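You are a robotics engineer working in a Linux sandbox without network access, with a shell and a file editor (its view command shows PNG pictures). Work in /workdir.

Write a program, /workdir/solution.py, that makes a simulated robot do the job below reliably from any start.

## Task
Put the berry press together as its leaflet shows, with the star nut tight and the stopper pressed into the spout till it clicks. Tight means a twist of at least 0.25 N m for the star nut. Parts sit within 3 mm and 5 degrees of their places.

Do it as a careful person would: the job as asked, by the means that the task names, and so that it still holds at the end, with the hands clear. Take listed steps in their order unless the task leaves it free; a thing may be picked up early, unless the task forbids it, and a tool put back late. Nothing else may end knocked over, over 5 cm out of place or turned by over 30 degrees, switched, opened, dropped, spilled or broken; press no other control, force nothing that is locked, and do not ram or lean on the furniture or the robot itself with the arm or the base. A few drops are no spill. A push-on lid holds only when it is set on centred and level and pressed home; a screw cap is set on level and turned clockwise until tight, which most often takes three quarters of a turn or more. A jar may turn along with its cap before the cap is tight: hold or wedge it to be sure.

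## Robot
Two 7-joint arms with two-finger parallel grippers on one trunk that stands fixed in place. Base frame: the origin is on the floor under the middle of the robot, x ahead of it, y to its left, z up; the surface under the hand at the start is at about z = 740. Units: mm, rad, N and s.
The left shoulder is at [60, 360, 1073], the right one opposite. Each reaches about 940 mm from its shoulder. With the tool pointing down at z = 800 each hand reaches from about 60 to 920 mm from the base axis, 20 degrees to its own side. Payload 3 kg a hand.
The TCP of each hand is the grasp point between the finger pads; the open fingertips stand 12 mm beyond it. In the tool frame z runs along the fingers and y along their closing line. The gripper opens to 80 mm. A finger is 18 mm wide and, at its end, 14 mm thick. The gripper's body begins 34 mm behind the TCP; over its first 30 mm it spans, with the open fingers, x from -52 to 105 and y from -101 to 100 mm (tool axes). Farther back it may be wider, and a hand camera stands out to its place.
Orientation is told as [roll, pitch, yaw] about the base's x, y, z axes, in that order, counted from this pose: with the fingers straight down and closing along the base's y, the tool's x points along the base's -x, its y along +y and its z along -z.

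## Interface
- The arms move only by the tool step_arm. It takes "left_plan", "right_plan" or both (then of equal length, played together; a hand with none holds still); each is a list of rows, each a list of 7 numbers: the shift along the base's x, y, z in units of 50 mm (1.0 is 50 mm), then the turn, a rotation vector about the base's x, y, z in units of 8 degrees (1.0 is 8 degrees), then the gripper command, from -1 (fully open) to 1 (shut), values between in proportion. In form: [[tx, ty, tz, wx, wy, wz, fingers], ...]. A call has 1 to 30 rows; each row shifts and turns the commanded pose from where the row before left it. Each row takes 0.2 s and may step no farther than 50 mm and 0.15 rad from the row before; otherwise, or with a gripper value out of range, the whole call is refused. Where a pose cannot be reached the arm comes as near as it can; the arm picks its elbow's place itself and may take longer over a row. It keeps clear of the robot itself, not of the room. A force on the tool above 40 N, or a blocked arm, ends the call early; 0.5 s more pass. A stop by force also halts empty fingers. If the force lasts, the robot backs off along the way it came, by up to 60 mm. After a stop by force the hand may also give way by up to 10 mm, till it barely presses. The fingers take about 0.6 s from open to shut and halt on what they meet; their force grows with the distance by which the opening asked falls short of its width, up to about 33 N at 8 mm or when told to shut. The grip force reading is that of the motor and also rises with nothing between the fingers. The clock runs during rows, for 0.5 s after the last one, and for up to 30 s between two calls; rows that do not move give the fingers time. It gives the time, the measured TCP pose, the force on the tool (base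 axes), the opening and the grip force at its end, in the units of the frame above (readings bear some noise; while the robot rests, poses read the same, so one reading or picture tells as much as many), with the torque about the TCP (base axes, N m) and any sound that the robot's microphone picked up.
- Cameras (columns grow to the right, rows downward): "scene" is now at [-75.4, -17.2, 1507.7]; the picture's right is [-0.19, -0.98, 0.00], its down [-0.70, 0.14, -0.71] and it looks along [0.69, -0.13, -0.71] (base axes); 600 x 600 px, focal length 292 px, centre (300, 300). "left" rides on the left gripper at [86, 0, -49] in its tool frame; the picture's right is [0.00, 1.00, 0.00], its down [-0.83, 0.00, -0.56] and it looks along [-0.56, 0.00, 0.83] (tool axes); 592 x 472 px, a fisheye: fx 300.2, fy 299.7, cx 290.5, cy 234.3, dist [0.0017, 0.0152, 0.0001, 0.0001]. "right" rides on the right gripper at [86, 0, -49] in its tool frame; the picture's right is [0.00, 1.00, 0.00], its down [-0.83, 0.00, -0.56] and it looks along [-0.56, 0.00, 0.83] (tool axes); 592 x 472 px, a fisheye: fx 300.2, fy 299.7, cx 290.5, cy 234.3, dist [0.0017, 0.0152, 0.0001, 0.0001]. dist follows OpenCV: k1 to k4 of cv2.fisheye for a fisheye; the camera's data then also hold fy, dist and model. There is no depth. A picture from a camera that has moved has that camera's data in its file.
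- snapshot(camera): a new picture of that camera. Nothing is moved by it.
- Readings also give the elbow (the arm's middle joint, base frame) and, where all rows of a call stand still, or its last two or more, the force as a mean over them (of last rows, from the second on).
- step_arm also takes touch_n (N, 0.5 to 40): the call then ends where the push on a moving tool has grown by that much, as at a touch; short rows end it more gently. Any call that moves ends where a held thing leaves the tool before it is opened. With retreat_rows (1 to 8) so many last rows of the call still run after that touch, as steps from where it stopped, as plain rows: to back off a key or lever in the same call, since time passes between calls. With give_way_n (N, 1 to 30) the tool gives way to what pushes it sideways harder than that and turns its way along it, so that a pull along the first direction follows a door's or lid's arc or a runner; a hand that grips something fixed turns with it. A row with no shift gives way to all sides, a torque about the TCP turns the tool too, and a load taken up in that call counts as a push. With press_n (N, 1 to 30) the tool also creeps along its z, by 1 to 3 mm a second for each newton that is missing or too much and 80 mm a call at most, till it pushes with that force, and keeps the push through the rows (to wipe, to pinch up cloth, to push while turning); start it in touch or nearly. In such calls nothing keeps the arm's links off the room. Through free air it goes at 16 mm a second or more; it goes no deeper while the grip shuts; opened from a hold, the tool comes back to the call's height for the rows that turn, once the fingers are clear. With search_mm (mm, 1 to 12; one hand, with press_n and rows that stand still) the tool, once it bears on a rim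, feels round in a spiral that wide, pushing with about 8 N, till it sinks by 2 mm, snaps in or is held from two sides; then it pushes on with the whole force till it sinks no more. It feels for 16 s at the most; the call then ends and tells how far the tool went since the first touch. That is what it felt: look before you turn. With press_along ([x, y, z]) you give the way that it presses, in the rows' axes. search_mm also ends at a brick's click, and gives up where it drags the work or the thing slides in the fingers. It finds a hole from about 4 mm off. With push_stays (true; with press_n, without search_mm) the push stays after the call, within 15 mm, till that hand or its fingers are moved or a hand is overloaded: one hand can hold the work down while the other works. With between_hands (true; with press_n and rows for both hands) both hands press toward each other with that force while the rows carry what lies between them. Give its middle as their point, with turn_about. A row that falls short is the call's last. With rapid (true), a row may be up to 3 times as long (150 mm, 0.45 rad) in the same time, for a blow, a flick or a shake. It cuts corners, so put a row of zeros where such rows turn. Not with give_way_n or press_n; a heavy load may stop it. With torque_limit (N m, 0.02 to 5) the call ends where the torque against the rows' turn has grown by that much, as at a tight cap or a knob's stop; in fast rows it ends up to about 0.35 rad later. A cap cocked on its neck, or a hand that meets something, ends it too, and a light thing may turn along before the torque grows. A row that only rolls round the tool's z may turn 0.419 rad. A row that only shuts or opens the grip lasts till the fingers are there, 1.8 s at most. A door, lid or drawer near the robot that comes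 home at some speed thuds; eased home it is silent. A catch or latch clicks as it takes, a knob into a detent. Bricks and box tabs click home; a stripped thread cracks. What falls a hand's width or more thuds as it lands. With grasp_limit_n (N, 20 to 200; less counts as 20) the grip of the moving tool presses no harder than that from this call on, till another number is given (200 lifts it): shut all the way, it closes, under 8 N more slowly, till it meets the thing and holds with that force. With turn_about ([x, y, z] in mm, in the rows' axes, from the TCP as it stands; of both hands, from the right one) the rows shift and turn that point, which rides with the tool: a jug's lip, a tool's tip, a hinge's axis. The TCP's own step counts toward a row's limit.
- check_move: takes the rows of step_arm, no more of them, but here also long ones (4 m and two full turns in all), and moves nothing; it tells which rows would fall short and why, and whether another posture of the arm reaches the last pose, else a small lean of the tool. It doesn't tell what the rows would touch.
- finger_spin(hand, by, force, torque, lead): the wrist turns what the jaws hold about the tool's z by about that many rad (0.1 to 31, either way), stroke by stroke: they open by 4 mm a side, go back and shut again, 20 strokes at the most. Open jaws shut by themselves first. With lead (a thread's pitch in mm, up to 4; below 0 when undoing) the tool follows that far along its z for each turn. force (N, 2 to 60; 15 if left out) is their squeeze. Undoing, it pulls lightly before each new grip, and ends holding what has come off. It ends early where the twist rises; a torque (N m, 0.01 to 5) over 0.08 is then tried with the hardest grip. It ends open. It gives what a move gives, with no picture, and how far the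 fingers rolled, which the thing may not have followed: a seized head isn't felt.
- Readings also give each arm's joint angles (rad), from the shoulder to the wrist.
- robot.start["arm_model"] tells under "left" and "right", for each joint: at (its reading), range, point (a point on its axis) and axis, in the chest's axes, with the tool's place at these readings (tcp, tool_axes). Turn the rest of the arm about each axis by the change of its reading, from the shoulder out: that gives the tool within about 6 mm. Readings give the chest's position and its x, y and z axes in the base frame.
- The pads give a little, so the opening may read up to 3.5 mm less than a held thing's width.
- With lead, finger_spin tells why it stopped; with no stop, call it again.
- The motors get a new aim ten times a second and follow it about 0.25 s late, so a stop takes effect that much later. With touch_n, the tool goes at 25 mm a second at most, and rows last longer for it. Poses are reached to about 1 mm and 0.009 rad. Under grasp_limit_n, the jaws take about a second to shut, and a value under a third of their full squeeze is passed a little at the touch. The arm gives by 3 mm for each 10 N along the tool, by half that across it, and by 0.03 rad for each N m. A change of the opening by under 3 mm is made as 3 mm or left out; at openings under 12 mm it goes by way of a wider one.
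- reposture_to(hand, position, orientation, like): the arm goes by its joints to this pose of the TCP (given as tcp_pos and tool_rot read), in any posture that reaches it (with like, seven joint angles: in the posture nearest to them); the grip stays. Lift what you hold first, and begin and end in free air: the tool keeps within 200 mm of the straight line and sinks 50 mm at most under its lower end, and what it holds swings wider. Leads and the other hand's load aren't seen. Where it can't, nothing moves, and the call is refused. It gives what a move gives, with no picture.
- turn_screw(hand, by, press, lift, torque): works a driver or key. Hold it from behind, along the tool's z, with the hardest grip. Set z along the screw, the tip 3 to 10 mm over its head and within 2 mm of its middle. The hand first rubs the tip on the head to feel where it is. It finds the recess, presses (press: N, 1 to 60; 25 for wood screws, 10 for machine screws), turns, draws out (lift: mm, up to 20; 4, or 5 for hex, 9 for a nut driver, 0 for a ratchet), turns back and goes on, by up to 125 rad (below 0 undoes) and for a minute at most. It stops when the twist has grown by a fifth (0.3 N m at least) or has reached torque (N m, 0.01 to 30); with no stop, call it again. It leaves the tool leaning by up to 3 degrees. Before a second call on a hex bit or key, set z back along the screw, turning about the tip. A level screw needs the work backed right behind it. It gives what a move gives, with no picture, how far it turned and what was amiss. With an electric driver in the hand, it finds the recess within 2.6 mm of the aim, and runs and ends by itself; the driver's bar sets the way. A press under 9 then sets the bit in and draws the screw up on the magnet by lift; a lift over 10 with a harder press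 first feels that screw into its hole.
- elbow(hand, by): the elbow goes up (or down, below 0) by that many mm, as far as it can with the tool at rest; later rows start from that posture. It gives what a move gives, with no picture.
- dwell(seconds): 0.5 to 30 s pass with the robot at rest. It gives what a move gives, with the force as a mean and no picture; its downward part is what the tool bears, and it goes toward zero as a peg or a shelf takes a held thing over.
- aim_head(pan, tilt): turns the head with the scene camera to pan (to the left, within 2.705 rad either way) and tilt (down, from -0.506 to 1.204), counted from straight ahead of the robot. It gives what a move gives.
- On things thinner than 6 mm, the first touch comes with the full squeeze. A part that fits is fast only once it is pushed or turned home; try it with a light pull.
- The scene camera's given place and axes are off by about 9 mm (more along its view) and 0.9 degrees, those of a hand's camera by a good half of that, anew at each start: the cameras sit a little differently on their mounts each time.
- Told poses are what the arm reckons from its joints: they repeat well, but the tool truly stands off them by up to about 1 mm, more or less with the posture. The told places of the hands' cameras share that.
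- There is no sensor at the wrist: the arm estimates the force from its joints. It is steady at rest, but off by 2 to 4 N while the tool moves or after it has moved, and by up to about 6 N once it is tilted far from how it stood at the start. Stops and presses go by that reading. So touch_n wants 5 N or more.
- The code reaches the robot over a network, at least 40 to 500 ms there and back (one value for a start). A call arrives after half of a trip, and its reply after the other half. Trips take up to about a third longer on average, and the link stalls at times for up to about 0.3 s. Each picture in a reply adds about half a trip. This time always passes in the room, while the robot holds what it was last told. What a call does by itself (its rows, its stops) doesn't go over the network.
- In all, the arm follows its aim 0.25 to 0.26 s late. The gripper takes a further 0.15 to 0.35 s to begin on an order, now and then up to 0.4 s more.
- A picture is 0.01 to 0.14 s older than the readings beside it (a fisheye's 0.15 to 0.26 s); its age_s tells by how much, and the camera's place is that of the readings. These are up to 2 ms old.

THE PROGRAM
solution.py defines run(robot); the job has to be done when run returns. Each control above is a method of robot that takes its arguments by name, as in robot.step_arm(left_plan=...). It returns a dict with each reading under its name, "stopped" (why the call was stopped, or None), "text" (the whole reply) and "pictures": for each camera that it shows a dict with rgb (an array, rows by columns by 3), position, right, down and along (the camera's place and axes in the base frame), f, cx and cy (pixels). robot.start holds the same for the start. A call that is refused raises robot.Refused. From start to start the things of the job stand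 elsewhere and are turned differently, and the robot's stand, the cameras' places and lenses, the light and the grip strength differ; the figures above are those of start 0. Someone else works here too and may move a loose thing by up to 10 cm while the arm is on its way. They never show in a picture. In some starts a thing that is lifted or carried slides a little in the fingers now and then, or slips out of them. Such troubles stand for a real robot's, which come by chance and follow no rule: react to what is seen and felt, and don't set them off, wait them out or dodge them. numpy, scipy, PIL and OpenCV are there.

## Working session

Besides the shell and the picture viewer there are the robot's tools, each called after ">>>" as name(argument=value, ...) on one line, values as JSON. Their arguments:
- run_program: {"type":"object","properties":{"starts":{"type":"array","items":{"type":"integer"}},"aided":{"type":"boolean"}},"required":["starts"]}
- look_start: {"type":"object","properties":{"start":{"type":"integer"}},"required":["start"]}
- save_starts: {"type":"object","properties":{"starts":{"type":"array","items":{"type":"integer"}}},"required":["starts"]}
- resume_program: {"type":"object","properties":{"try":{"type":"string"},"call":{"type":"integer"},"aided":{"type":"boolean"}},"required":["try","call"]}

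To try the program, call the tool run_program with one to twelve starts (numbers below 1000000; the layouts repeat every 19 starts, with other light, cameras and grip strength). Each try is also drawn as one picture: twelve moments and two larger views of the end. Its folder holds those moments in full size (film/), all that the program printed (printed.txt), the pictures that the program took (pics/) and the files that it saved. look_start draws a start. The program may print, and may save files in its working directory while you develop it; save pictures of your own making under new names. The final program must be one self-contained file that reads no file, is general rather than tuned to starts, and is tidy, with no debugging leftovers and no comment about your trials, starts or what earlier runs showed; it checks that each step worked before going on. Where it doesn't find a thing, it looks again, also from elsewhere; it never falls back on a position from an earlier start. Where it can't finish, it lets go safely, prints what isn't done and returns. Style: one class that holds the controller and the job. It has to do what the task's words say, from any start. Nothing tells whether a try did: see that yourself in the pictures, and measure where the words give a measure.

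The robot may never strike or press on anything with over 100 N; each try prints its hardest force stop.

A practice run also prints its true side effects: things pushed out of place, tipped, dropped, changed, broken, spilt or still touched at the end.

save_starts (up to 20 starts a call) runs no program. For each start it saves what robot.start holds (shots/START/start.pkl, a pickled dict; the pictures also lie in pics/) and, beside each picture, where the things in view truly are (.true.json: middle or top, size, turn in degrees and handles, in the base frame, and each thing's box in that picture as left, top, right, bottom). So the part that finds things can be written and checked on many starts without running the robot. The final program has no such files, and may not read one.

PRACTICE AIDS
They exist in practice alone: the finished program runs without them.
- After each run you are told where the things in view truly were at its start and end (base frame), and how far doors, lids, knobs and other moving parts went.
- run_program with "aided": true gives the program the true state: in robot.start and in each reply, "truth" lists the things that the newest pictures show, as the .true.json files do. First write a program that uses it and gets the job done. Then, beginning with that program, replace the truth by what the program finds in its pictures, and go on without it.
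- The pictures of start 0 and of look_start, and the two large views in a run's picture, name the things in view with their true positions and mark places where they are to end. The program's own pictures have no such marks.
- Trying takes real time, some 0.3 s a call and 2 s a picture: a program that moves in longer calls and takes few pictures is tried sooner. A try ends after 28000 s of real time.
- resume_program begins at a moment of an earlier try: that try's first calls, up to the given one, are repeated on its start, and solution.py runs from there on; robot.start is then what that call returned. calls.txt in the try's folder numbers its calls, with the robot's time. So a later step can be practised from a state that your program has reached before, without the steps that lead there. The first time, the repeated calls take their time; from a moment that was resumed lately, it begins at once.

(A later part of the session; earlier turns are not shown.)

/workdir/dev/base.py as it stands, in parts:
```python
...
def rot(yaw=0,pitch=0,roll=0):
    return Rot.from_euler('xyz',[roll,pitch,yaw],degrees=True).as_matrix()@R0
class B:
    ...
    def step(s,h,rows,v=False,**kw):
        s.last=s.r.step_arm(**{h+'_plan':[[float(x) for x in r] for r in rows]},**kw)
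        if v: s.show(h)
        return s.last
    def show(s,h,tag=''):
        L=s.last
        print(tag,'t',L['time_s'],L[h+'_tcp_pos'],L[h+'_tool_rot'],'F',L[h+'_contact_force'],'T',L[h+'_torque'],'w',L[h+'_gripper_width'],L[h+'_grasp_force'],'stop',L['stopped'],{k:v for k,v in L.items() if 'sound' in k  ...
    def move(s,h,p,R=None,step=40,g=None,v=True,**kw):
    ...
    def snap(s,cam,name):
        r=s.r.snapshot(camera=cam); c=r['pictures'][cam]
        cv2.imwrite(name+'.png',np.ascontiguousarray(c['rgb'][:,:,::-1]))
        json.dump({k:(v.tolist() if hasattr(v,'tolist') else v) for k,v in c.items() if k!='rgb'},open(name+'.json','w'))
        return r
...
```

View /workdir/view/a.png

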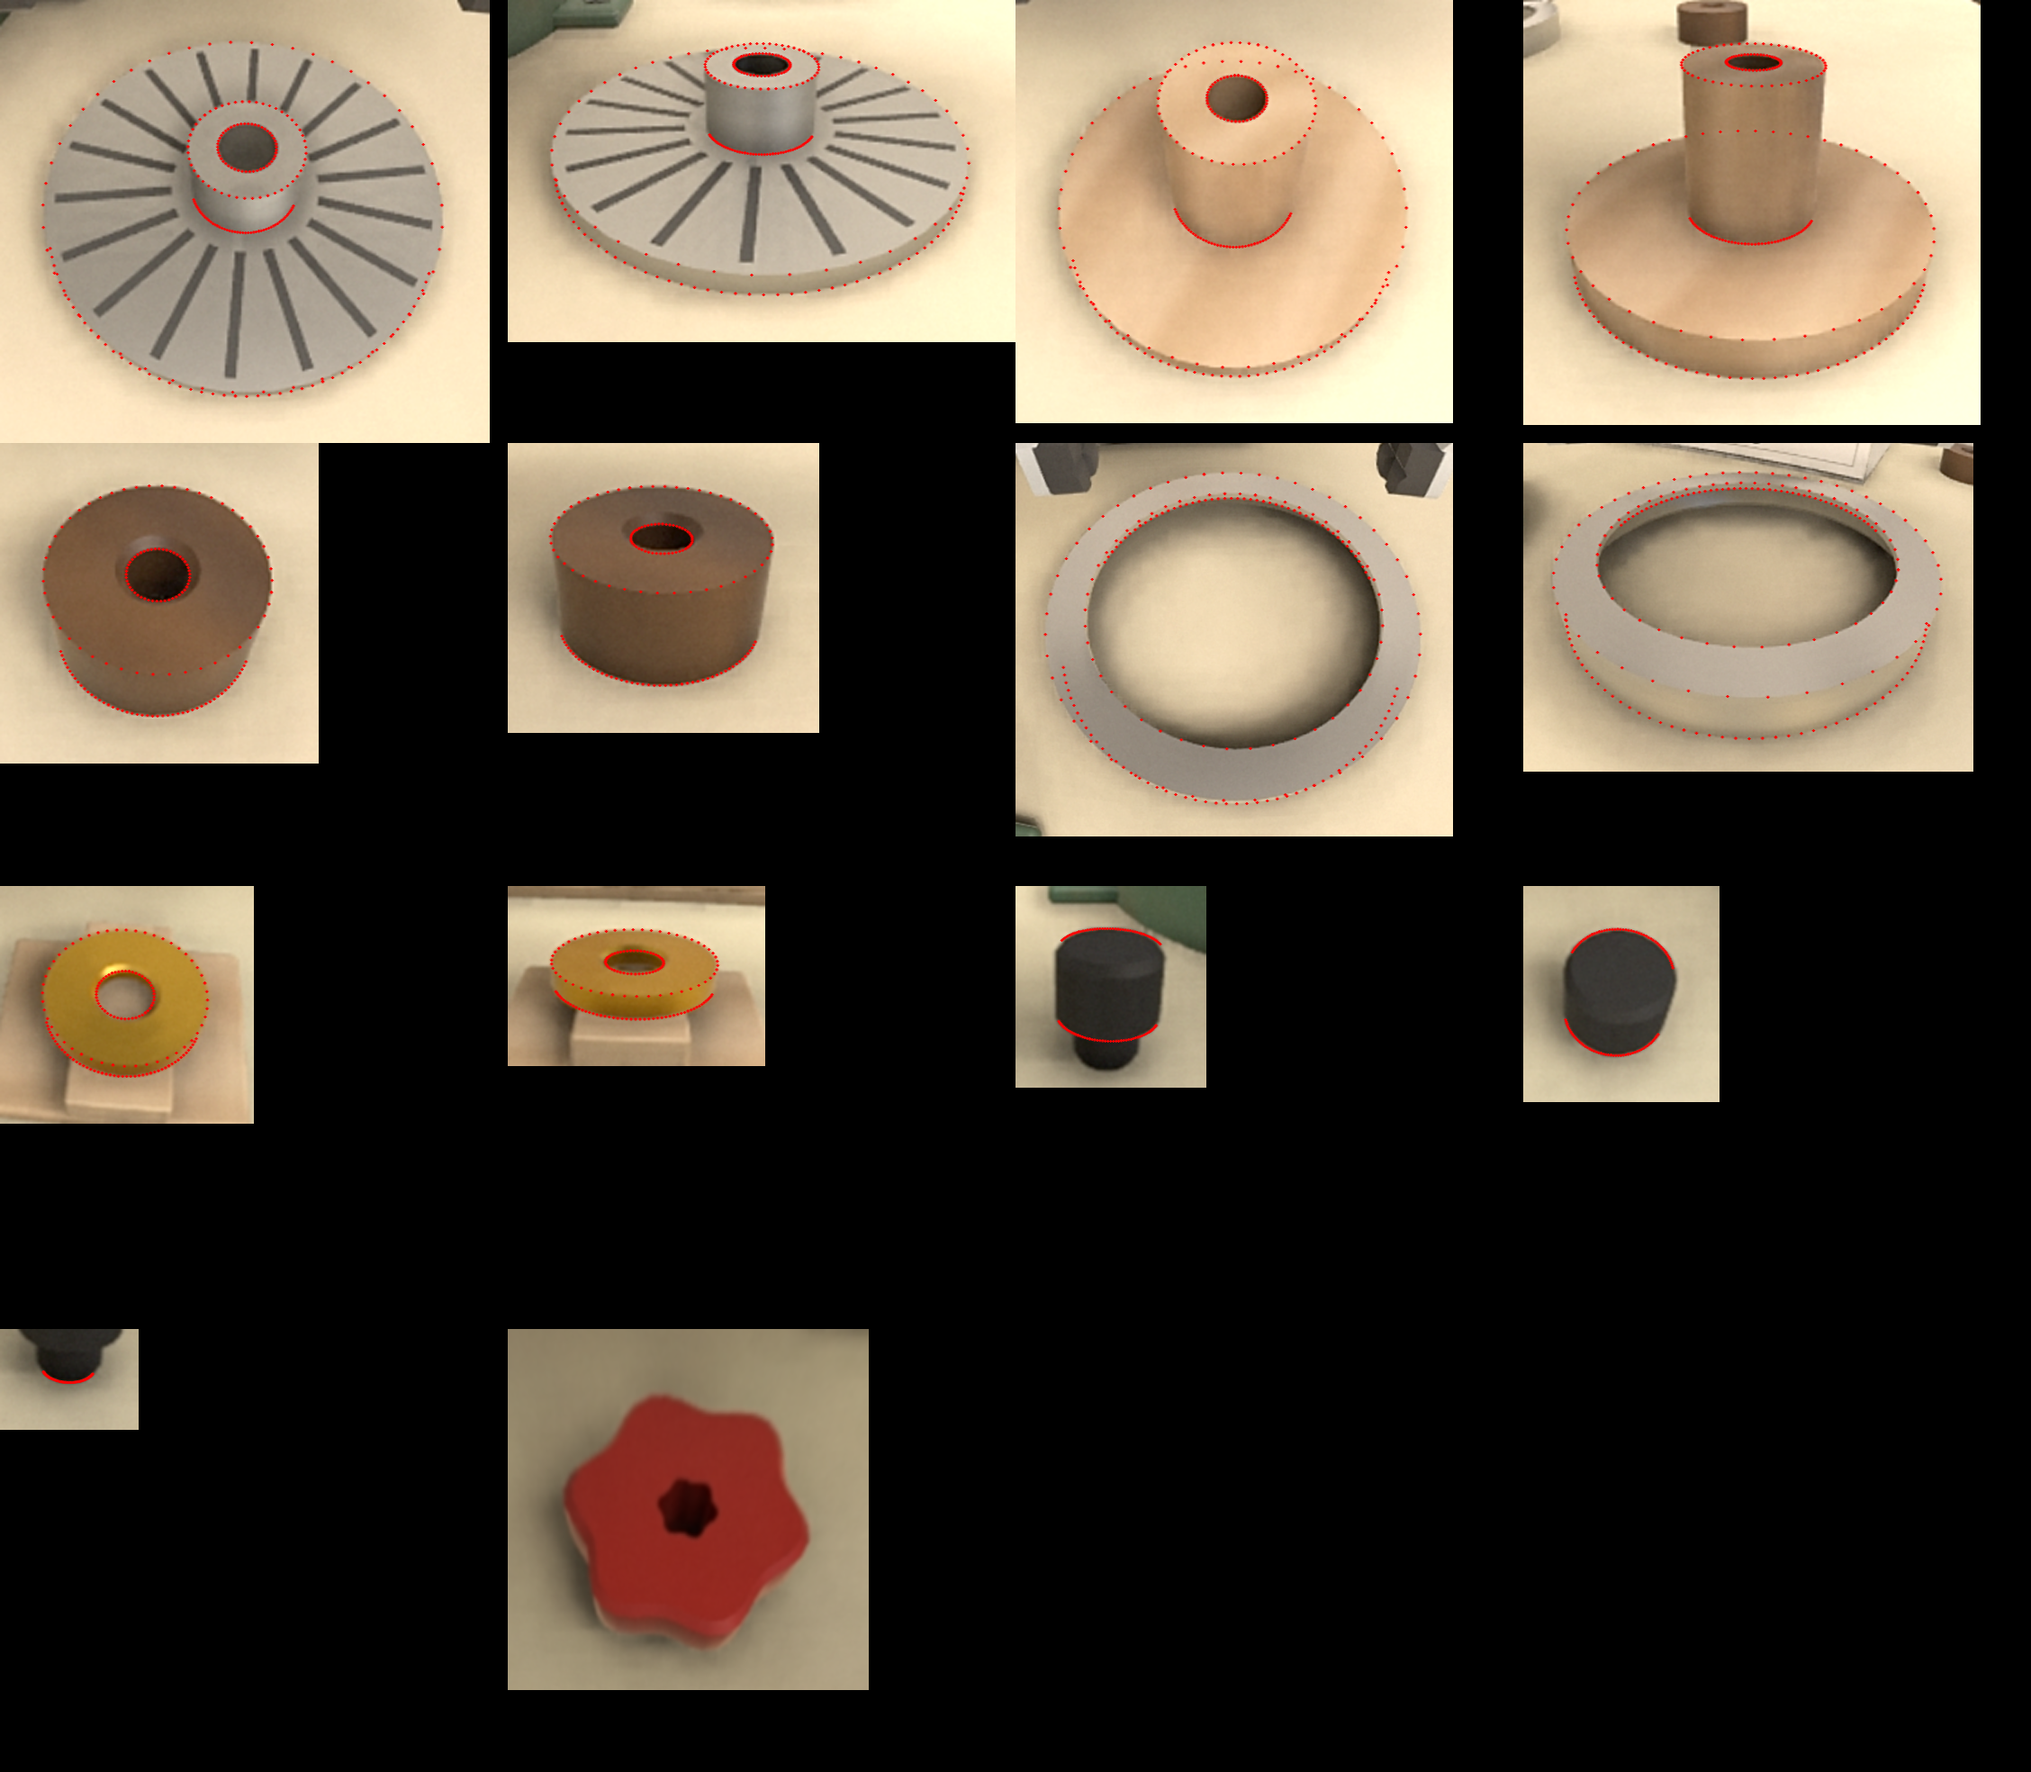

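```bash
cd /workdir
cat >> dev/base.py <<'EOF'
    def goto(s,h,p,R=None,**kw):
        s.move(h,p,R,v=False,**kw); s.move(h,p,R,v=False); s.show(h,'at %s'%np.round(p,1))
    def grip(s,h,w,**kw):
        s.g[h]=1-w/40; s.step(h,[[0]*6+[s.g[h]]]*3,**kw); s.show(h,'grip %s'%w); s.extra()
    def extra(s):
        x=[l for l in s.last['text'].split('\n') if not l.startswith(('left','right','chest','head','time','stopped'))]
        if x: print('    ',x)
    def down(s,h,d,speed=10,n=6,**kw):
        k=int(np.ceil(abs(d)/speed/0.2))
        while k>0:
            m=min(k,30); dd=d*m/k
            s.step(h,[[0,0,-dd/m/50,0,0,0,s.g[h]]]*m,touch_n=n,**kw); k-=m; d-=dd
            if s.last['stopped']: break
        s.show(h,'down'); s.extra()
EOF
sed -i "s/'stop',L\['stopped'\],.*$/'stop',(L['stopped'] or '')[:70])/" dev/base.py
cat dev/base.py > solution.py; cat >> solution.py <<'EOF'
def run(robot):
    b=B(robot)
    b.move('left',[450,380,1100],rot(),v=False)
    h='right'; b.grip(h,46)
    b.move(h,[462,-236.4,850],rot(),v=False); b.goto(h,[462,-236.4,800]); b.snap(h,'d0'); b.down(h,38,20); b.snap(h,'d1')
    b.grip(h,0); b.snap(h,'d2'); b.move(h,[462,-236.4,970],v=False); b.move(h,[559.5,-59,970],v=False); b.goto(h,[559.5,-59,952]); b.snap(h,'d3')
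    b.down(h,59); b.snap(h,'d4'); b.grip(h,46); b.snap(h,'d5')
    b.move(h,[559.5,-59,1000],v=False); b.move(h,[400,-380,1100],v=False)
    h='left'; b.grip(h,27)
    for k,(p,a) in enumerate([((621.5,139.6),180),((627.1,179.2),150)]):
        b.move(h,[*p,980],rot(-8),v=False); b.goto(h,[*p,875],rot(-8)); b.snap(h,'s%d0'%k); b.down(h,875-847,15); b.snap(h,'s%d1'%k); b.grip(h,0)
        b.move(h,[*p,1040],v=False); b.snap(h,'s%d2'%k)
        q=np.array([559.3,-60.3])+60*np.array([np.cos(np.radians(a)),np.sin(np.radians(a))])
        b.move(h,[*q,1040],rot(a-180),v=False); b.goto(h,[*q,887],rot(a-180)); b.snap(h,'s%d3'%k)
        b.down(h,35 if k==0 else 14,6); b.snap(h,'s%d4'%k); b.grip(h,27); b.snap(h,'s%d5'%k)
        b.move(h,[*q,980],v=False)
    b.move(h,[400,380,1100],rot(),v=False)
EOF
```

```text
(no output)
```

>>> run_program(starts=[0])

```text
start 0: the program ran to its end; ended at 96 s after 59 calls; force stops 0; side effects: none; picture: runs/008_start0/film.png
truly, at the start (base frame, mm): oak stave middle [639.0, 258.0, 796.0], turned -98.0 degrees; oak stave middle [633.0, 219.0, 796.0], turned -98.0 degrees; oak stave middle [627.0, 179.0, 796.0], turned -98.0 degrees; oak stave middle [622.0, 140.0, 796.0], turned -98.0 degrees; oak stave middle [681.0, 252.0, 796.0], turned -98.0 degrees; oak stave middle [675.0, 213.0, 796.0], turned -98.0 degrees; oak stave middle [669.0, 173.0, 796.0], turned -98.0 degrees; oak stave middle [663.0, 133.0, 796.0], turned -98.0 degrees; oak stave middle [722.0, 246.0, 796.0], turned -98.0 degrees; oak stave middle [716.0, 207.0, 796.0], turned -98.0 degrees; oak stave middle [710.0, 167.0, 796.0], turned -98.0 degrees; oak stave middle [705.0, 127.0, 796.0], turned -98.0 degrees; drain disc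 middle [462.0, -237.0, 750.0], turned 135.0 degrees; beech plunger middle [441.0, -451.0, 766.0], turned 154.0 degrees; basket hoop middle [663.0, -254.0, 749.0], turned 119.0 degrees; walnut spacer middle [665.0, -433.0, 751.0], turned -83.0 degrees
truly, at the end (base frame, mm): oak stave middle [639.0, 258.0, 796.0], turned -98.0 degrees; oak stave middle [633.0, 219.0, 796.0], turned -98.0 degrees; oak stave middle [508.0, -30.0, 812.0], turned -120.0 degrees; oak stave middle [500.0, -60.0, 812.0], turned -90.0 degrees; oak stave middle [681.0, 252.0, 796.0], turned -98.0 degrees; oak stave middle [675.0, 213.0, 796.0], turned -98.0 degrees; oak stave middle [669.0, 173.0, 796.0], turned -98.0 degrees; oak stave middle [663.0, 133.0, 796.0], turned -98.0 degrees; oak stave middle [722.0, 246.0, 796.0], turned -98.0 degrees; oak stave middle [716.0, 207.0, 796.0], turned -98.0 degrees; oak stave middle [710.0, 167.0, 796.0], turned -98.0 degrees; oak stave middle [705.0, 127.0, 796.0], turned -98.0 degrees; drain disc middle [560.0, -60.0, 790.0], turned 136.0 degrees; beech plunger middle [441.0, -451.0, 766.0], turned 154.0 degrees; basket hoop middle [663.0, -254.0, 749.0], turned 119.0 degrees; walnut spacer middle [665.0, -433.0, 751.0], turned -83.0 degrees
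, 0.1] T [0.07, 0.13, -0.08] w 46.0 0.1 stop 
at [ 462.  -236.4  800. ] t 9.3 [462.5, -236.8, 799.8] [0.0, 0.0, -0.002] F [0.5, -0.7, -0.6] T [0.12, 0.04, -0.08] w 46.0 0.1 stop 
down t 12.7 [462.5, -236.7, 761.8] [0.0, 0.0, -0.002] F [1.5, 0.5, -0.5] T [0.01, 0.14, -0.05] w 46.0 0.0 stop 
grip 0 t 15.0 [462.4, -236.7, 761.9] [0.002, 0.0, -0.002] F [1.3, 0.7, -0.4] T [0.08, 0.14, -0.07] w 25.0 33.0 stop 
at [559.5 -59.  952. ] t 23.3 [559.9, -58.4, 951.9] [0.0, 0.0, -0.002] F [-0.8, -0.7, -0.9] T [0.07, -0.08, -0.07] w 25.0 33.4 stop 
down t 26.2 [559.6, -59.0, 943.4] [0.0, 0.0, -0.002] F [-0.1, -0.5, -1.7] T [0.05, -0.01, -0.04] w 25.0 32.5 stop stopped in row 7 (right hand): the force on the tool changed by as muc
grip 46 t 28.5 [559.7, -58.9, 943.4] [0.0, 0.0, -0.002] F [-0.2, -0.2, -0.7] T [0.05, 0.02, -0.05] w 46.0 0.0 stop 
     ['heard: thud']
grip 27 t 35.7 [449.8, 379.9, 1100.2] [0.0, 0.0, 0.0] F [0.4, -1.2, -3.0] T [0.12, 0.02, 0.08] w 26.5 0.2 stop 
at [621.5 139.6 875. ] t 42.2 [621.7, 140.1, 875.1] [0.003, -0.004, -0.14] F [1.0, -1.7, -1.9] T [0.23, 0.2, 0.11] w 26.5 0.0 stop 
down t 45.5 [621.7, 139.5, 847.1] [0.003, -0.004, -0.14] F [-1.0, -1.9, -0.9] T [0.23, 0.06, 0.09] w 26.5 0.0 stop 
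grip 0 t 47.9 [621.6, 139.6, 847.2] [0.003, -0.004, -0.14] F [-0.9, -1.8, -1.0] T [0.2, 0.05, 0.08] w 21.1 32.9 stop 
at [499.3 -60.3 887. ] t 56.1 [499.8, -60.0, 887.1] [0.002, 0.0, -0.003] F [1.7, -0.8, -3.2] T [0.19, 0.3, 0.17] w 21.1 33.0 stop 
down t 62.1 [499.9, -60.4, 863.1] [0.002, 0.0, -0.003] F [1.1, -1.0, -0.1] T [0.1, 0.32, 0.05] w 21.1 33.0 stop stopped in row 23 (left hand): the force on the tool changed by as muc
grip 27 t 64.3 [499.9, -60.4, 863.1] [0.002, 0.0, -0.002] F [1.1, -1.0, -0.2] T [0.1, 0.31, 0.06] w 27.0 0.0 stop 
at [627.1 179.2 875. ] t 71.0 [627.7, 179.5, 874.8] [-0.007, 0.0, -0.139] F [0.8, -0.5, -2.0] T [0.16, 0.24, 0.17] w 27.0 0.1 stop 
down t 74.3 [627.7, 179.3, 846.6] [-0.005, 0.0, -0.14] F [1.1, -0.6, -0.4] T [0.1, 0.28, -0.03] w 27.0 0.1 stop 
grip 0 t 76.7 [627.7, 179.3, 846.8] [-0.007, 0.0, -0.139] F [1.2, -0.7, -0.4] T [0.12, 0.29, -0.03] w 21.1 33.0 stop 
at [507.3 -30.3 887. ] t 84.1 [507.5, -30.2, 886.6] [0.0, 0.002, -0.525] F [1.4, -1.0, -0.2] T [0.03, 0.29, 0.14] w 21.1 32.7 stop 
down t 87.8 [507.5, -30.2, 874.2] [-0.002, -0.002, -0.525] F [1.0, 0.0, 2.5] T [0.06, 0.26, 0.17] w 21.1 33.4 stop 
grip 27 t 90.1 [507.5, -30.5, 874.2] [-0.005, -0.002, -0.526] F [0.3, -1.2, 1.4] T [0.15, 0.26, 0.12] w 27.3 0.6 stop
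```

```bash
cd /workdir; ls; ls dev runs; cat dev/base.py
```

```text
dev
pics
runs
shots
solution.py
start0
view
dev:
ba.py
base.py
cal0.pkl
geo.py
mont.py
t1.py
t2.py
t3.py
t4.py
t5.py
t6.py
t7.py
vis.py

runs:
002_start0
003_start0
004_start0
005_start0
006_start0
007_start0
007_start1
007_start2
007_start3
007_start4
007_start5
007_start6
007_start7
007_start8
007_start9
008_start0
import numpy as np, cv2, json, time
from scipy.spatial.transform import Rotation as Rot
R0=np.diag([-1.,1.,-1.])
def rot(yaw=0,pitch=0,roll=0):
    return Rot.from_euler('xyz',[roll,pitch,yaw],degrees=True).as_matrix()@R0
class B:
    def __init__(s,robot):
        s.r=robot; s.last=robot.start; s.g={'left':-1,'right':-1}; s.n=0
    def pose(s,h):
        return np.array(s.last[h+'_tcp_pos'],float),Rot.from_euler('xyz',s.last[h+'_tool_rot']).as_matrix()@R0
    def step(s,h,rows,v=False,**kw):
        s.last=s.r.step_arm(**{h+'_plan':[[float(x) for x in r] for r in rows]},**kw)
        if v: s.show(h)
        return s.last
    def show(s,h,tag=''):
        L=s.last
        print(tag,'t',L['time_s'],L[h+'_tcp_pos'],L[h+'_tool_rot'],'F',L[h+'_contact_force'],'T',L[h+'_torque'],'w',L[h+'_gripper_width'],L[h+'_grasp_force'],'stop',(L['stopped'] or '')[:70])
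    def move(s,h,p,R=None,step=40,g=None,v=True,**kw):
        p0,Ra=s.pose(h)
        if g is not None: s.g[h]=g
        if R is None: R=Ra
        d=np.array(p,float)-p0; w=Rot.from_matrix(R@Ra.T).as_rotvec()
        n=int(max(1,np.ceil(np.linalg.norm(d)/step),np.ceil(np.linalg.norm(w)/0.14)))
        row=list(d/n/50)+list(np.degrees(w)/n/8)+[s.g[h]]
        while n>0:
            s.step(h,[row]*min(n,30),**kw); n-=30
            if s.last['stopped']: break
        if v: s.show(h,'move %s'%np.round(p,1))
    def snap(s,cam,name):
        r=s.r.snapshot(camera=cam); c=r['pictures'][cam]
        cv2.imwrite(name+'.png',np.ascontiguousarray(c['rgb'][:,:,::-1]))
        json.dump({k:(v.tolist() if hasattr(v,'tolist') else v) for k,v in c.items() if k!='rgb'},open(name+'.json','w'))
        return r
    def camto(s,h,cp,R):
        s.move(h,np.array(cp)-R@np.array([86,0,-49.]),R)
    def goto(s,h,p,R=None,**kw):
        s.move(h,p,R,v=False,**kw); s.move(h,p,R,v=False); s.show(h,'at %s'%np.round(p,1))
    def grip(s,h,w,**kw):
        s.g[h]=1-w/40; s.step(h,[[0]*6+[s.g[h]]]*3,**kw); s.show(h,'grip %s'%w); s.extra()
    def extra(s):
        x=[l for l in s.last['text'].split('\n') if not l.startswith(('left','right','chest','head','time','stopped'))]
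        if x: print('    ',x)
    def down(s,h,d,speed=10,n=6,**kw):
        k=int(np.ceil(abs(d)/speed/0.2))
        while k>0:
            m=min(k,30); dd=d*m/k
            s.step(h,[[0,0,-dd/m/50,0,0,0,s.g[h]]]*m,touch_n=n,**kw); k-=m; d-=dd
            if s.last['stopped']: break
        s.show(h,'down'); s.extra()
```

```bash
cd /workdir; cat dev/vis.py; cat dev/t3.py; cat dev/t4.py; cat dev/t6.py
```

```text
import numpy as np, cv2, json
from types import SimpleNamespace as NS
from scipy.spatial.transform import Rotation as Rot
from scipy.optimize import least_squares
CAM_AT=np.array([86.,0,-49.])
def mkview(c,cal=np.zeros(6)):
    v=NS(img=cv2.GaussianBlur(np.asarray(c['rgb'],np.float32),(0,0),0.6),rgb=c['rgb'],p0=np.array(c['position'],float),f=np.array([c['f'],c.get('fy',c['f'])]),c=np.array([c['cx'],c['cy']]),dist=c.get('dist') if c.get('model')=='fisheye' else None)
    v.M0=Rot.from_matrix(np.array([c['right'],c['down'],c['along']],float)).as_matrix()
    return setcal(v,cal)
def setcal(v,cal):
    v.p=v.p0+v.M0.T@cal[:3]; v.M=Rot.from_rotvec(cal[3:6]/1000).as_matrix()@v.M0
    return v
def loadv(path,cal=np.zeros(6)):
    c=json.load(open(path.replace('.png','.json'))); c['rgb']=cv2.imread(path)[:,:,::-1].copy()
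    return mkview(c,cal)
def project(v,P):
    q=(P-v.p)@v.M.T
    if v.dist is None: s=1/np.maximum(q[...,2],1e-3)
    else:
        r=np.hypot(q[...,0],q[...,1])+1e-9; t=np.arctan2(r,q[...,2]); t2=t*t; k=v.dist
        s=t*(1+t2*(k[0]+t2*(k[1]+t2*(k[2]+t2*k[3]))))/r
    return v.c+v.f*q[...,:2]*s[...,None]
def sample(img,uv):
    sh=uv.shape[:-1]; u=uv.reshape(-1,2).astype(np.float32); n=len(u); w=1000
    u=np.concatenate([u,np.zeros((-n%w,2),np.float32)]).reshape(-1,w,2)
    return cv2.remap(img,u,None,cv2.INTER_LINEAR,borderMode=cv2.BORDER_REPLICATE).reshape(-1,*img.shape[2:])[:n].reshape(sh+img.shape[2:])
def circle(c,r,n,a0=0,a1=2*np.pi):
    a=a0+(np.arange(n)+.5)/n*(a1-a0); e=np.stack([np.cos(a),np.sin(a),0*a],-1)
    return np.asarray(c)+r*e, np.stack([-e[:,1],e[:,0],0*a],-1)
def seg(a,b,n,m=0.15):
    a=np.asarray(a,float);b=np.asarray(b,float); t=np.linspace(m,1-m,n)[:,None]
    return a+(b-a)*t, np.tile((b-a)/np.linalg.norm(b-a),(n,1))
def rz(a): return np.array([[np.cos(a),-np.sin(a),0],[np.sin(a),np.cos(a),0],[0,0,1]])
def find_edges(v,P,T,sign,reach):
    uv=project(v,P); t=project(v,P+0.3*T)-uv; t/=np.linalg.norm(t,axis=1,keepdims=True)+1e-9
    n=np.stack([-t[:,1],t[:,0]],1)
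    s=np.arange(-reach-1.5,reach+1.6,0.5)
    g=uv[:,None,None]+s[None,:,None,None]*n[:,None,None]+np.array([-1.,0,1])[None,None,:,None]*t[:,None,None]
    prof=sample(v.img,g).mean(2); d=prof[:,2:]-prof[:,:-2]
    mag=np.where(sign[:,None]==0,np.sqrt((d**2).mean(-1)),np.maximum(d.mean(-1)*sign[:,None],0)); s=s[1:-1]
    peak=(mag[:,1:-1]>=mag[:,:-2])&(mag[:,1:-1]>mag[:,2:])
    sc=np.sqrt(mag[:,1:-1])*peak*np.exp(-.5*(s[1:-1]/reach)**2)
    k=sc.argmax(1)+1; i=np.arange(len(P)); a,b,c=mag[i,k-1],mag[i,k],mag[i,k+1]
    off=s[k]+0.25*(a-c)/np.minimum(a-2*b+c,-1e-6)
    w=np.clip((b-1)/4,0,1)*(sc.max(1)>0)
    return uv+np.where(w>0,off,0)[:,None]*n,n,w,b
def draw(v,Ps,s=3,pad=15,gain=1.5,extra=None):
    uv=project(v,Ps); lo=np.maximum(uv.min(0)-pad,0).astype(int); hi=np.minimum(uv.max(0)+pad,v.rgb.shape[1::-1]).astype(int)
    im=(255*np.clip(v.rgb[lo[1]:hi[1],lo[0]:hi[0],::-1]/255.*gain,0,1)**.8).astype(np.uint8)
    im=cv2.resize(im,None,fx=s,fy=s,interpolation=cv2.INTER_CUBIC)
    for p in (uv-lo+.5)*s-.5: cv2.circle(im,tuple(int(round(x*4)) for x in p),4,(0,0,255),-1,cv2.LINE_AA,2)
    return cv2.rotate(im,cv2.ROTATE_180)
def tile(ims,cols,out='view/a.png'):
    H=max(i.shape[0] for i in ims);W=max(i.shape[1] for i in ims)
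    ims=[np.pad(i,((0,H-i.shape[0]),(0,W-i.shape[1]),(0,0))) for i in ims]
    while len(ims)%cols: ims.append(ims[0]*0)
    cv2.imwrite(out,np.vstack([np.hstack(ims[i:i+cols]) for i in range(0,len(ims),cols)]))
def plan_view(v,c,z,half,res):
    g=np.arange(-half,half+1e-6,res); X,Y=np.meshgrid(c[0]+g,c[1]+g,indexing='ij')
    return sample(v.img,project(v,np.stack([X,Y,np.full_like(X,z)],-1))),g
import sys; sys.path.insert(0,'dev')
from geo import *
def findbase(c):
    o=ortho(c,560,0,775,500,4).astype(np.float32)
    w=np.median(o[90:160,60:190].reshape(-1,3),0)
    q=np.log((o+4)/(w+4))
    m=((q[...,1]-q[...,0]>0.25)&(q[...,1]<-0.55)).astype(np.float32)
    g=np.arange(-35,36)*4.; r=np.hypot(g[:,None],g[None,:]); k=(r<95)/(r<95).sum()-0.7*((r>110)&(r<140))/((r>110)&(r<140)).sum()
    s=cv2.filter2D(m,-1,k.astype(np.float32)); i,j=np.unravel_index(s.argmax(),s.shape)
    return np.array([560+500-4*i-2,500-4*j-2.]),s.max()
if __name__=='__main__':
    for s in range(19):
        print(s,findbase(load(f'shots/{s}/pics/000_scene.png')))
import sys; sys.path.insert(0,'dev')
from vis import *
import pickle
names='zs ri ro hw zc ap zr rr rri zsp dsp rsp rh rb ztop rs'.split()
D0=dict(zs=780,ri=53.5,ro=66.5,hw=11.5,zc=781,ap=71.5,zr=777,rr=97.5,rri=91,zsp=773,dsp=113,rsp=14,rh=7.5,rb=97.5,ztop=924,rs=6)
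def model(D,pose,v):
    out=[]; c=np.array([pose[0],pose[1],0]); R=rz(pose[2]); cam=R.T@(v.p0-c)
    for k in range(12):
        Q=rz(k*np.pi/6)
        cs=[(D['ri'],-D['hw']),(D['ro'],-D['hw']),(D['ro'],D['hw']),(D['ri'],D['hw'])]
        for j in range(4):
            P,T=seg([*cs[j],D['zs']],[*cs[(j+1)%4],D['zs']],3 if j%2==0 else 5,0.25 if j%2==0 else 0.15); out.append((P@Q.T,T@Q.T,1,['side','outer','side','inner'][j]))
        P,T=seg([D['ap'],-19,D['zc']],[D['ap'],19,D['zc']],6); out.append((P@Q.T,T@Q.T,-1,'collar'))
    out.append((*circle([0,0,D['zr']],D['rr'],120),0,'rim'))
    out.append((*circle([0,0,D['zr']],D['rri'],120),1,'rimin'))
    out.append((*circle([-D['dsp'],0,D['zsp']],D['rsp'],24),0,'spout'))
    out.append((*circle([-D['dsp'],0,D['zsp']],D['rh'],16),1,'hole'))
    a=np.arctan2(cam[1],cam[0]); b=np.arccos(6/np.hypot(*cam[:2]))
    for s in (-1,1):
        e=D['rs']*np.array([np.cos(a+s*b),np.sin(a+s*b)])
        out.append((*seg([*e,785],[*e,920],25,0),0,'spindle'))
    out.append((*circle([0,0,D['ztop']],D['rs']-0.5,8,a+2,a+2*np.pi-2),0,'top'))
    return np.concatenate([o[0] for o in out])@R.T+c,np.concatenate([o[1] for o in out])@R.T,np.concatenate([np.full(len(o[0]),o[2]) for o in out]),np.concatenate([[o[3]]*len(o[0]) for o in out])
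def coarse(v,S):
    o,g=plan_view(v,S,778,170,1.5); q=np.log(o+4); w=np.median(q.reshape(-1,3)[q[...,0].ravel()>np.median(q[...,0])],0); q=q-w
    m=((q[...,1]-q[...,0]>0.2)&(q[...,1]<-0.3)).astype(np.float32)
    k=np.arange(-75,76)*1.5; r=np.hypot(k[:,None],k[None]); K=((r<97)&(r>75))*1.-((r>99)&(r<110))*1.
    s=cv2.filter2D(m,-1,K.astype(np.float32)); i,j=np.unravel_index(s.argmax(),s.shape); c=np.array([S[0]+g[i],S[1]+g[j]])
    best=(-1e9,)
    P,_=circle([0,0,780],60,360); a=(np.arange(360)+.5)/360*2*np.pi
    y=sample(v.img[...,1],project(v,P+[*c,0])); ph=np.angle(-(np.log(y+4)*np.exp(12j*a)).sum())/12
    return np.array([*c,ph])
def calib(vs,pose,D,free=(),cal=None,reaches=(6,4,2.5,1.5,1.5)):
    x=np.r_[pose[:2],pose[2]*100,np.zeros(6) if cal is None else cal,[D[k] for k in free]]
    def ev(x):
        d=dict(D,**dict(zip(free,x[9:])))
        return [(setcal(v,x[3:9]),model(d,[x[0],x[1],x[2]/100],v)) for v in vs]
    for reach in reaches:
        E=[find_edges(v,m[0],m[1],m[2],reach) for v,m in ev(x)]
        def res(x): return np.concatenate([((project(v,m[0])-e[0])*e[1]).sum(1)*e[2] for (v,m),e in zip(ev(x),E)]+[x[3:9]/20])
        x=least_squares(res,x,loss='cauchy',f_scale=reach/4,max_nfev=6).x
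    ms=ev(x); r=res(x)[:-6]; lab=np.concatenate([m[3] for v,m in ms]); w=np.concatenate([e[2] for e in E])
    return x,r,lab,w,ms
if __name__=='__main__':
    out={}
    for s in range(10):
        d='runs/007_start%d/'%s; S=np.array(open(d+'printed.txt').read().strip('[]\n ').split(),float)
        for h in ('left','right'):
            vs=[loadv(d+h+'_c%d.png'%k) for k in range(5)]
            ps=[coarse(v,S) for v in vs]
            # coarse camera offset from single-view fits
            A=np.concatenate([np.c_[np.eye(2),-v.M0.T[:2,:2]] for v in vs[:4]]); b=np.concatenate([p[:2] for p in ps[:4]])
            u=np.linalg.lstsq(A,b,rcond=None)[0]
            x,r,lab,w,ms=calib(vs,np.r_[u[:2],ps[0][2]],D0,cal=np.r_[u[2:],0,0,0,0])
            print(s,h,S,x.round(2),np.median(abs(r[w>.5])).round(2),(w>.5).mean().round(2)); out[s,h]=x
            if s==0 and h=='right': tile([draw(v,m[0]) for v,m in ms][1:],2)
    pickle.dump(out,open('dev/cal0.pkl','wb'))
import sys; sys.path.insert(0,'dev')
from t4 import *
np.set_printoptions(suppress=True,linewidth=200)
D=dict(zs=779.5,ri=53.4,ro=66.6,hw=11.55,zc=780.3,ap=71.5,zr=776,rr=99.75,rri=93.6,zsp=776,dsp=114,rsp=14.8,rh=7.55,rb=97.5,ztop=923.7,rs=5.73)
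def calib(vs,x,reaches):
    def ev(x): return [(setcal(v,x[3:9]),model(D,[x[0],x[1],x[2]/1000],v)) for v in vs]
    for reach in reaches:
        ms=ev(x); E=[find_edges(v,m[0],m[1],m[2],reach) for v,m in ms]
        w0=np.concatenate([e[2]*(e[0][:,1]<410)*(e[0][:,1]>5)*(np.hypot(*(e[0]-v.c).T)<310) for e,v in zip(E,vs)])
        def res(x): return np.concatenate([((project(v,m[0])-e[0])*e[1]).sum(1) for (v,m),e in zip(ev(x),E)])
        r=res(x); J=np.stack([(res(x+d*0.05)-r)/0.05 for d in np.eye(9)],1); dx=np.zeros(9)
        pr=np.r_[0,0,0,np.ones(6)*.05]
        for _ in range(8):
            w=w0/(1+((r+J@dx)/(reach/3))**2)
            dx=-np.linalg.solve(J.T@(J*w[:,None])+np.diag(pr),J.T@(w*r)+pr*x)
        x=x+dx
    return x,r,w0
if __name__=='__main__':
  out={}
  for s in range(10):
    d='runs/007_start%d/'%s; S=np.array(open(d+'printed.txt').read().strip('[]\n ').split(),float)
    for h in ('left','right'):
        vs=[loadv(d+h+'_%s.png'%k) for k in 'c0 c1 c2 c3 c4 s0 s1'.split()]
        ps=[coarse(v,S) for v in vs[:4]]
        A=np.concatenate([np.c_[np.eye(2),-v.M0.T[:2,:2]] for v in vs[:4]]); b=np.concatenate([p[:2] for p in ps[:4]])
        u=np.linalg.lstsq(A,b,rcond=None)[0]
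        x,r,w=calib(vs,np.r_[u[:2],ps[0][2]*1000,u[2:],0,0,0,0],(8,8,6,4,3,2,1.5,1.5)); out[s,h]=x
        print(s,h,x.round(2),np.median(abs(r[w>.5])).round(2),(w>.5).mean().round(2))
  pickle.dump(out,open('dev/cal0.pkl','wb'))
```

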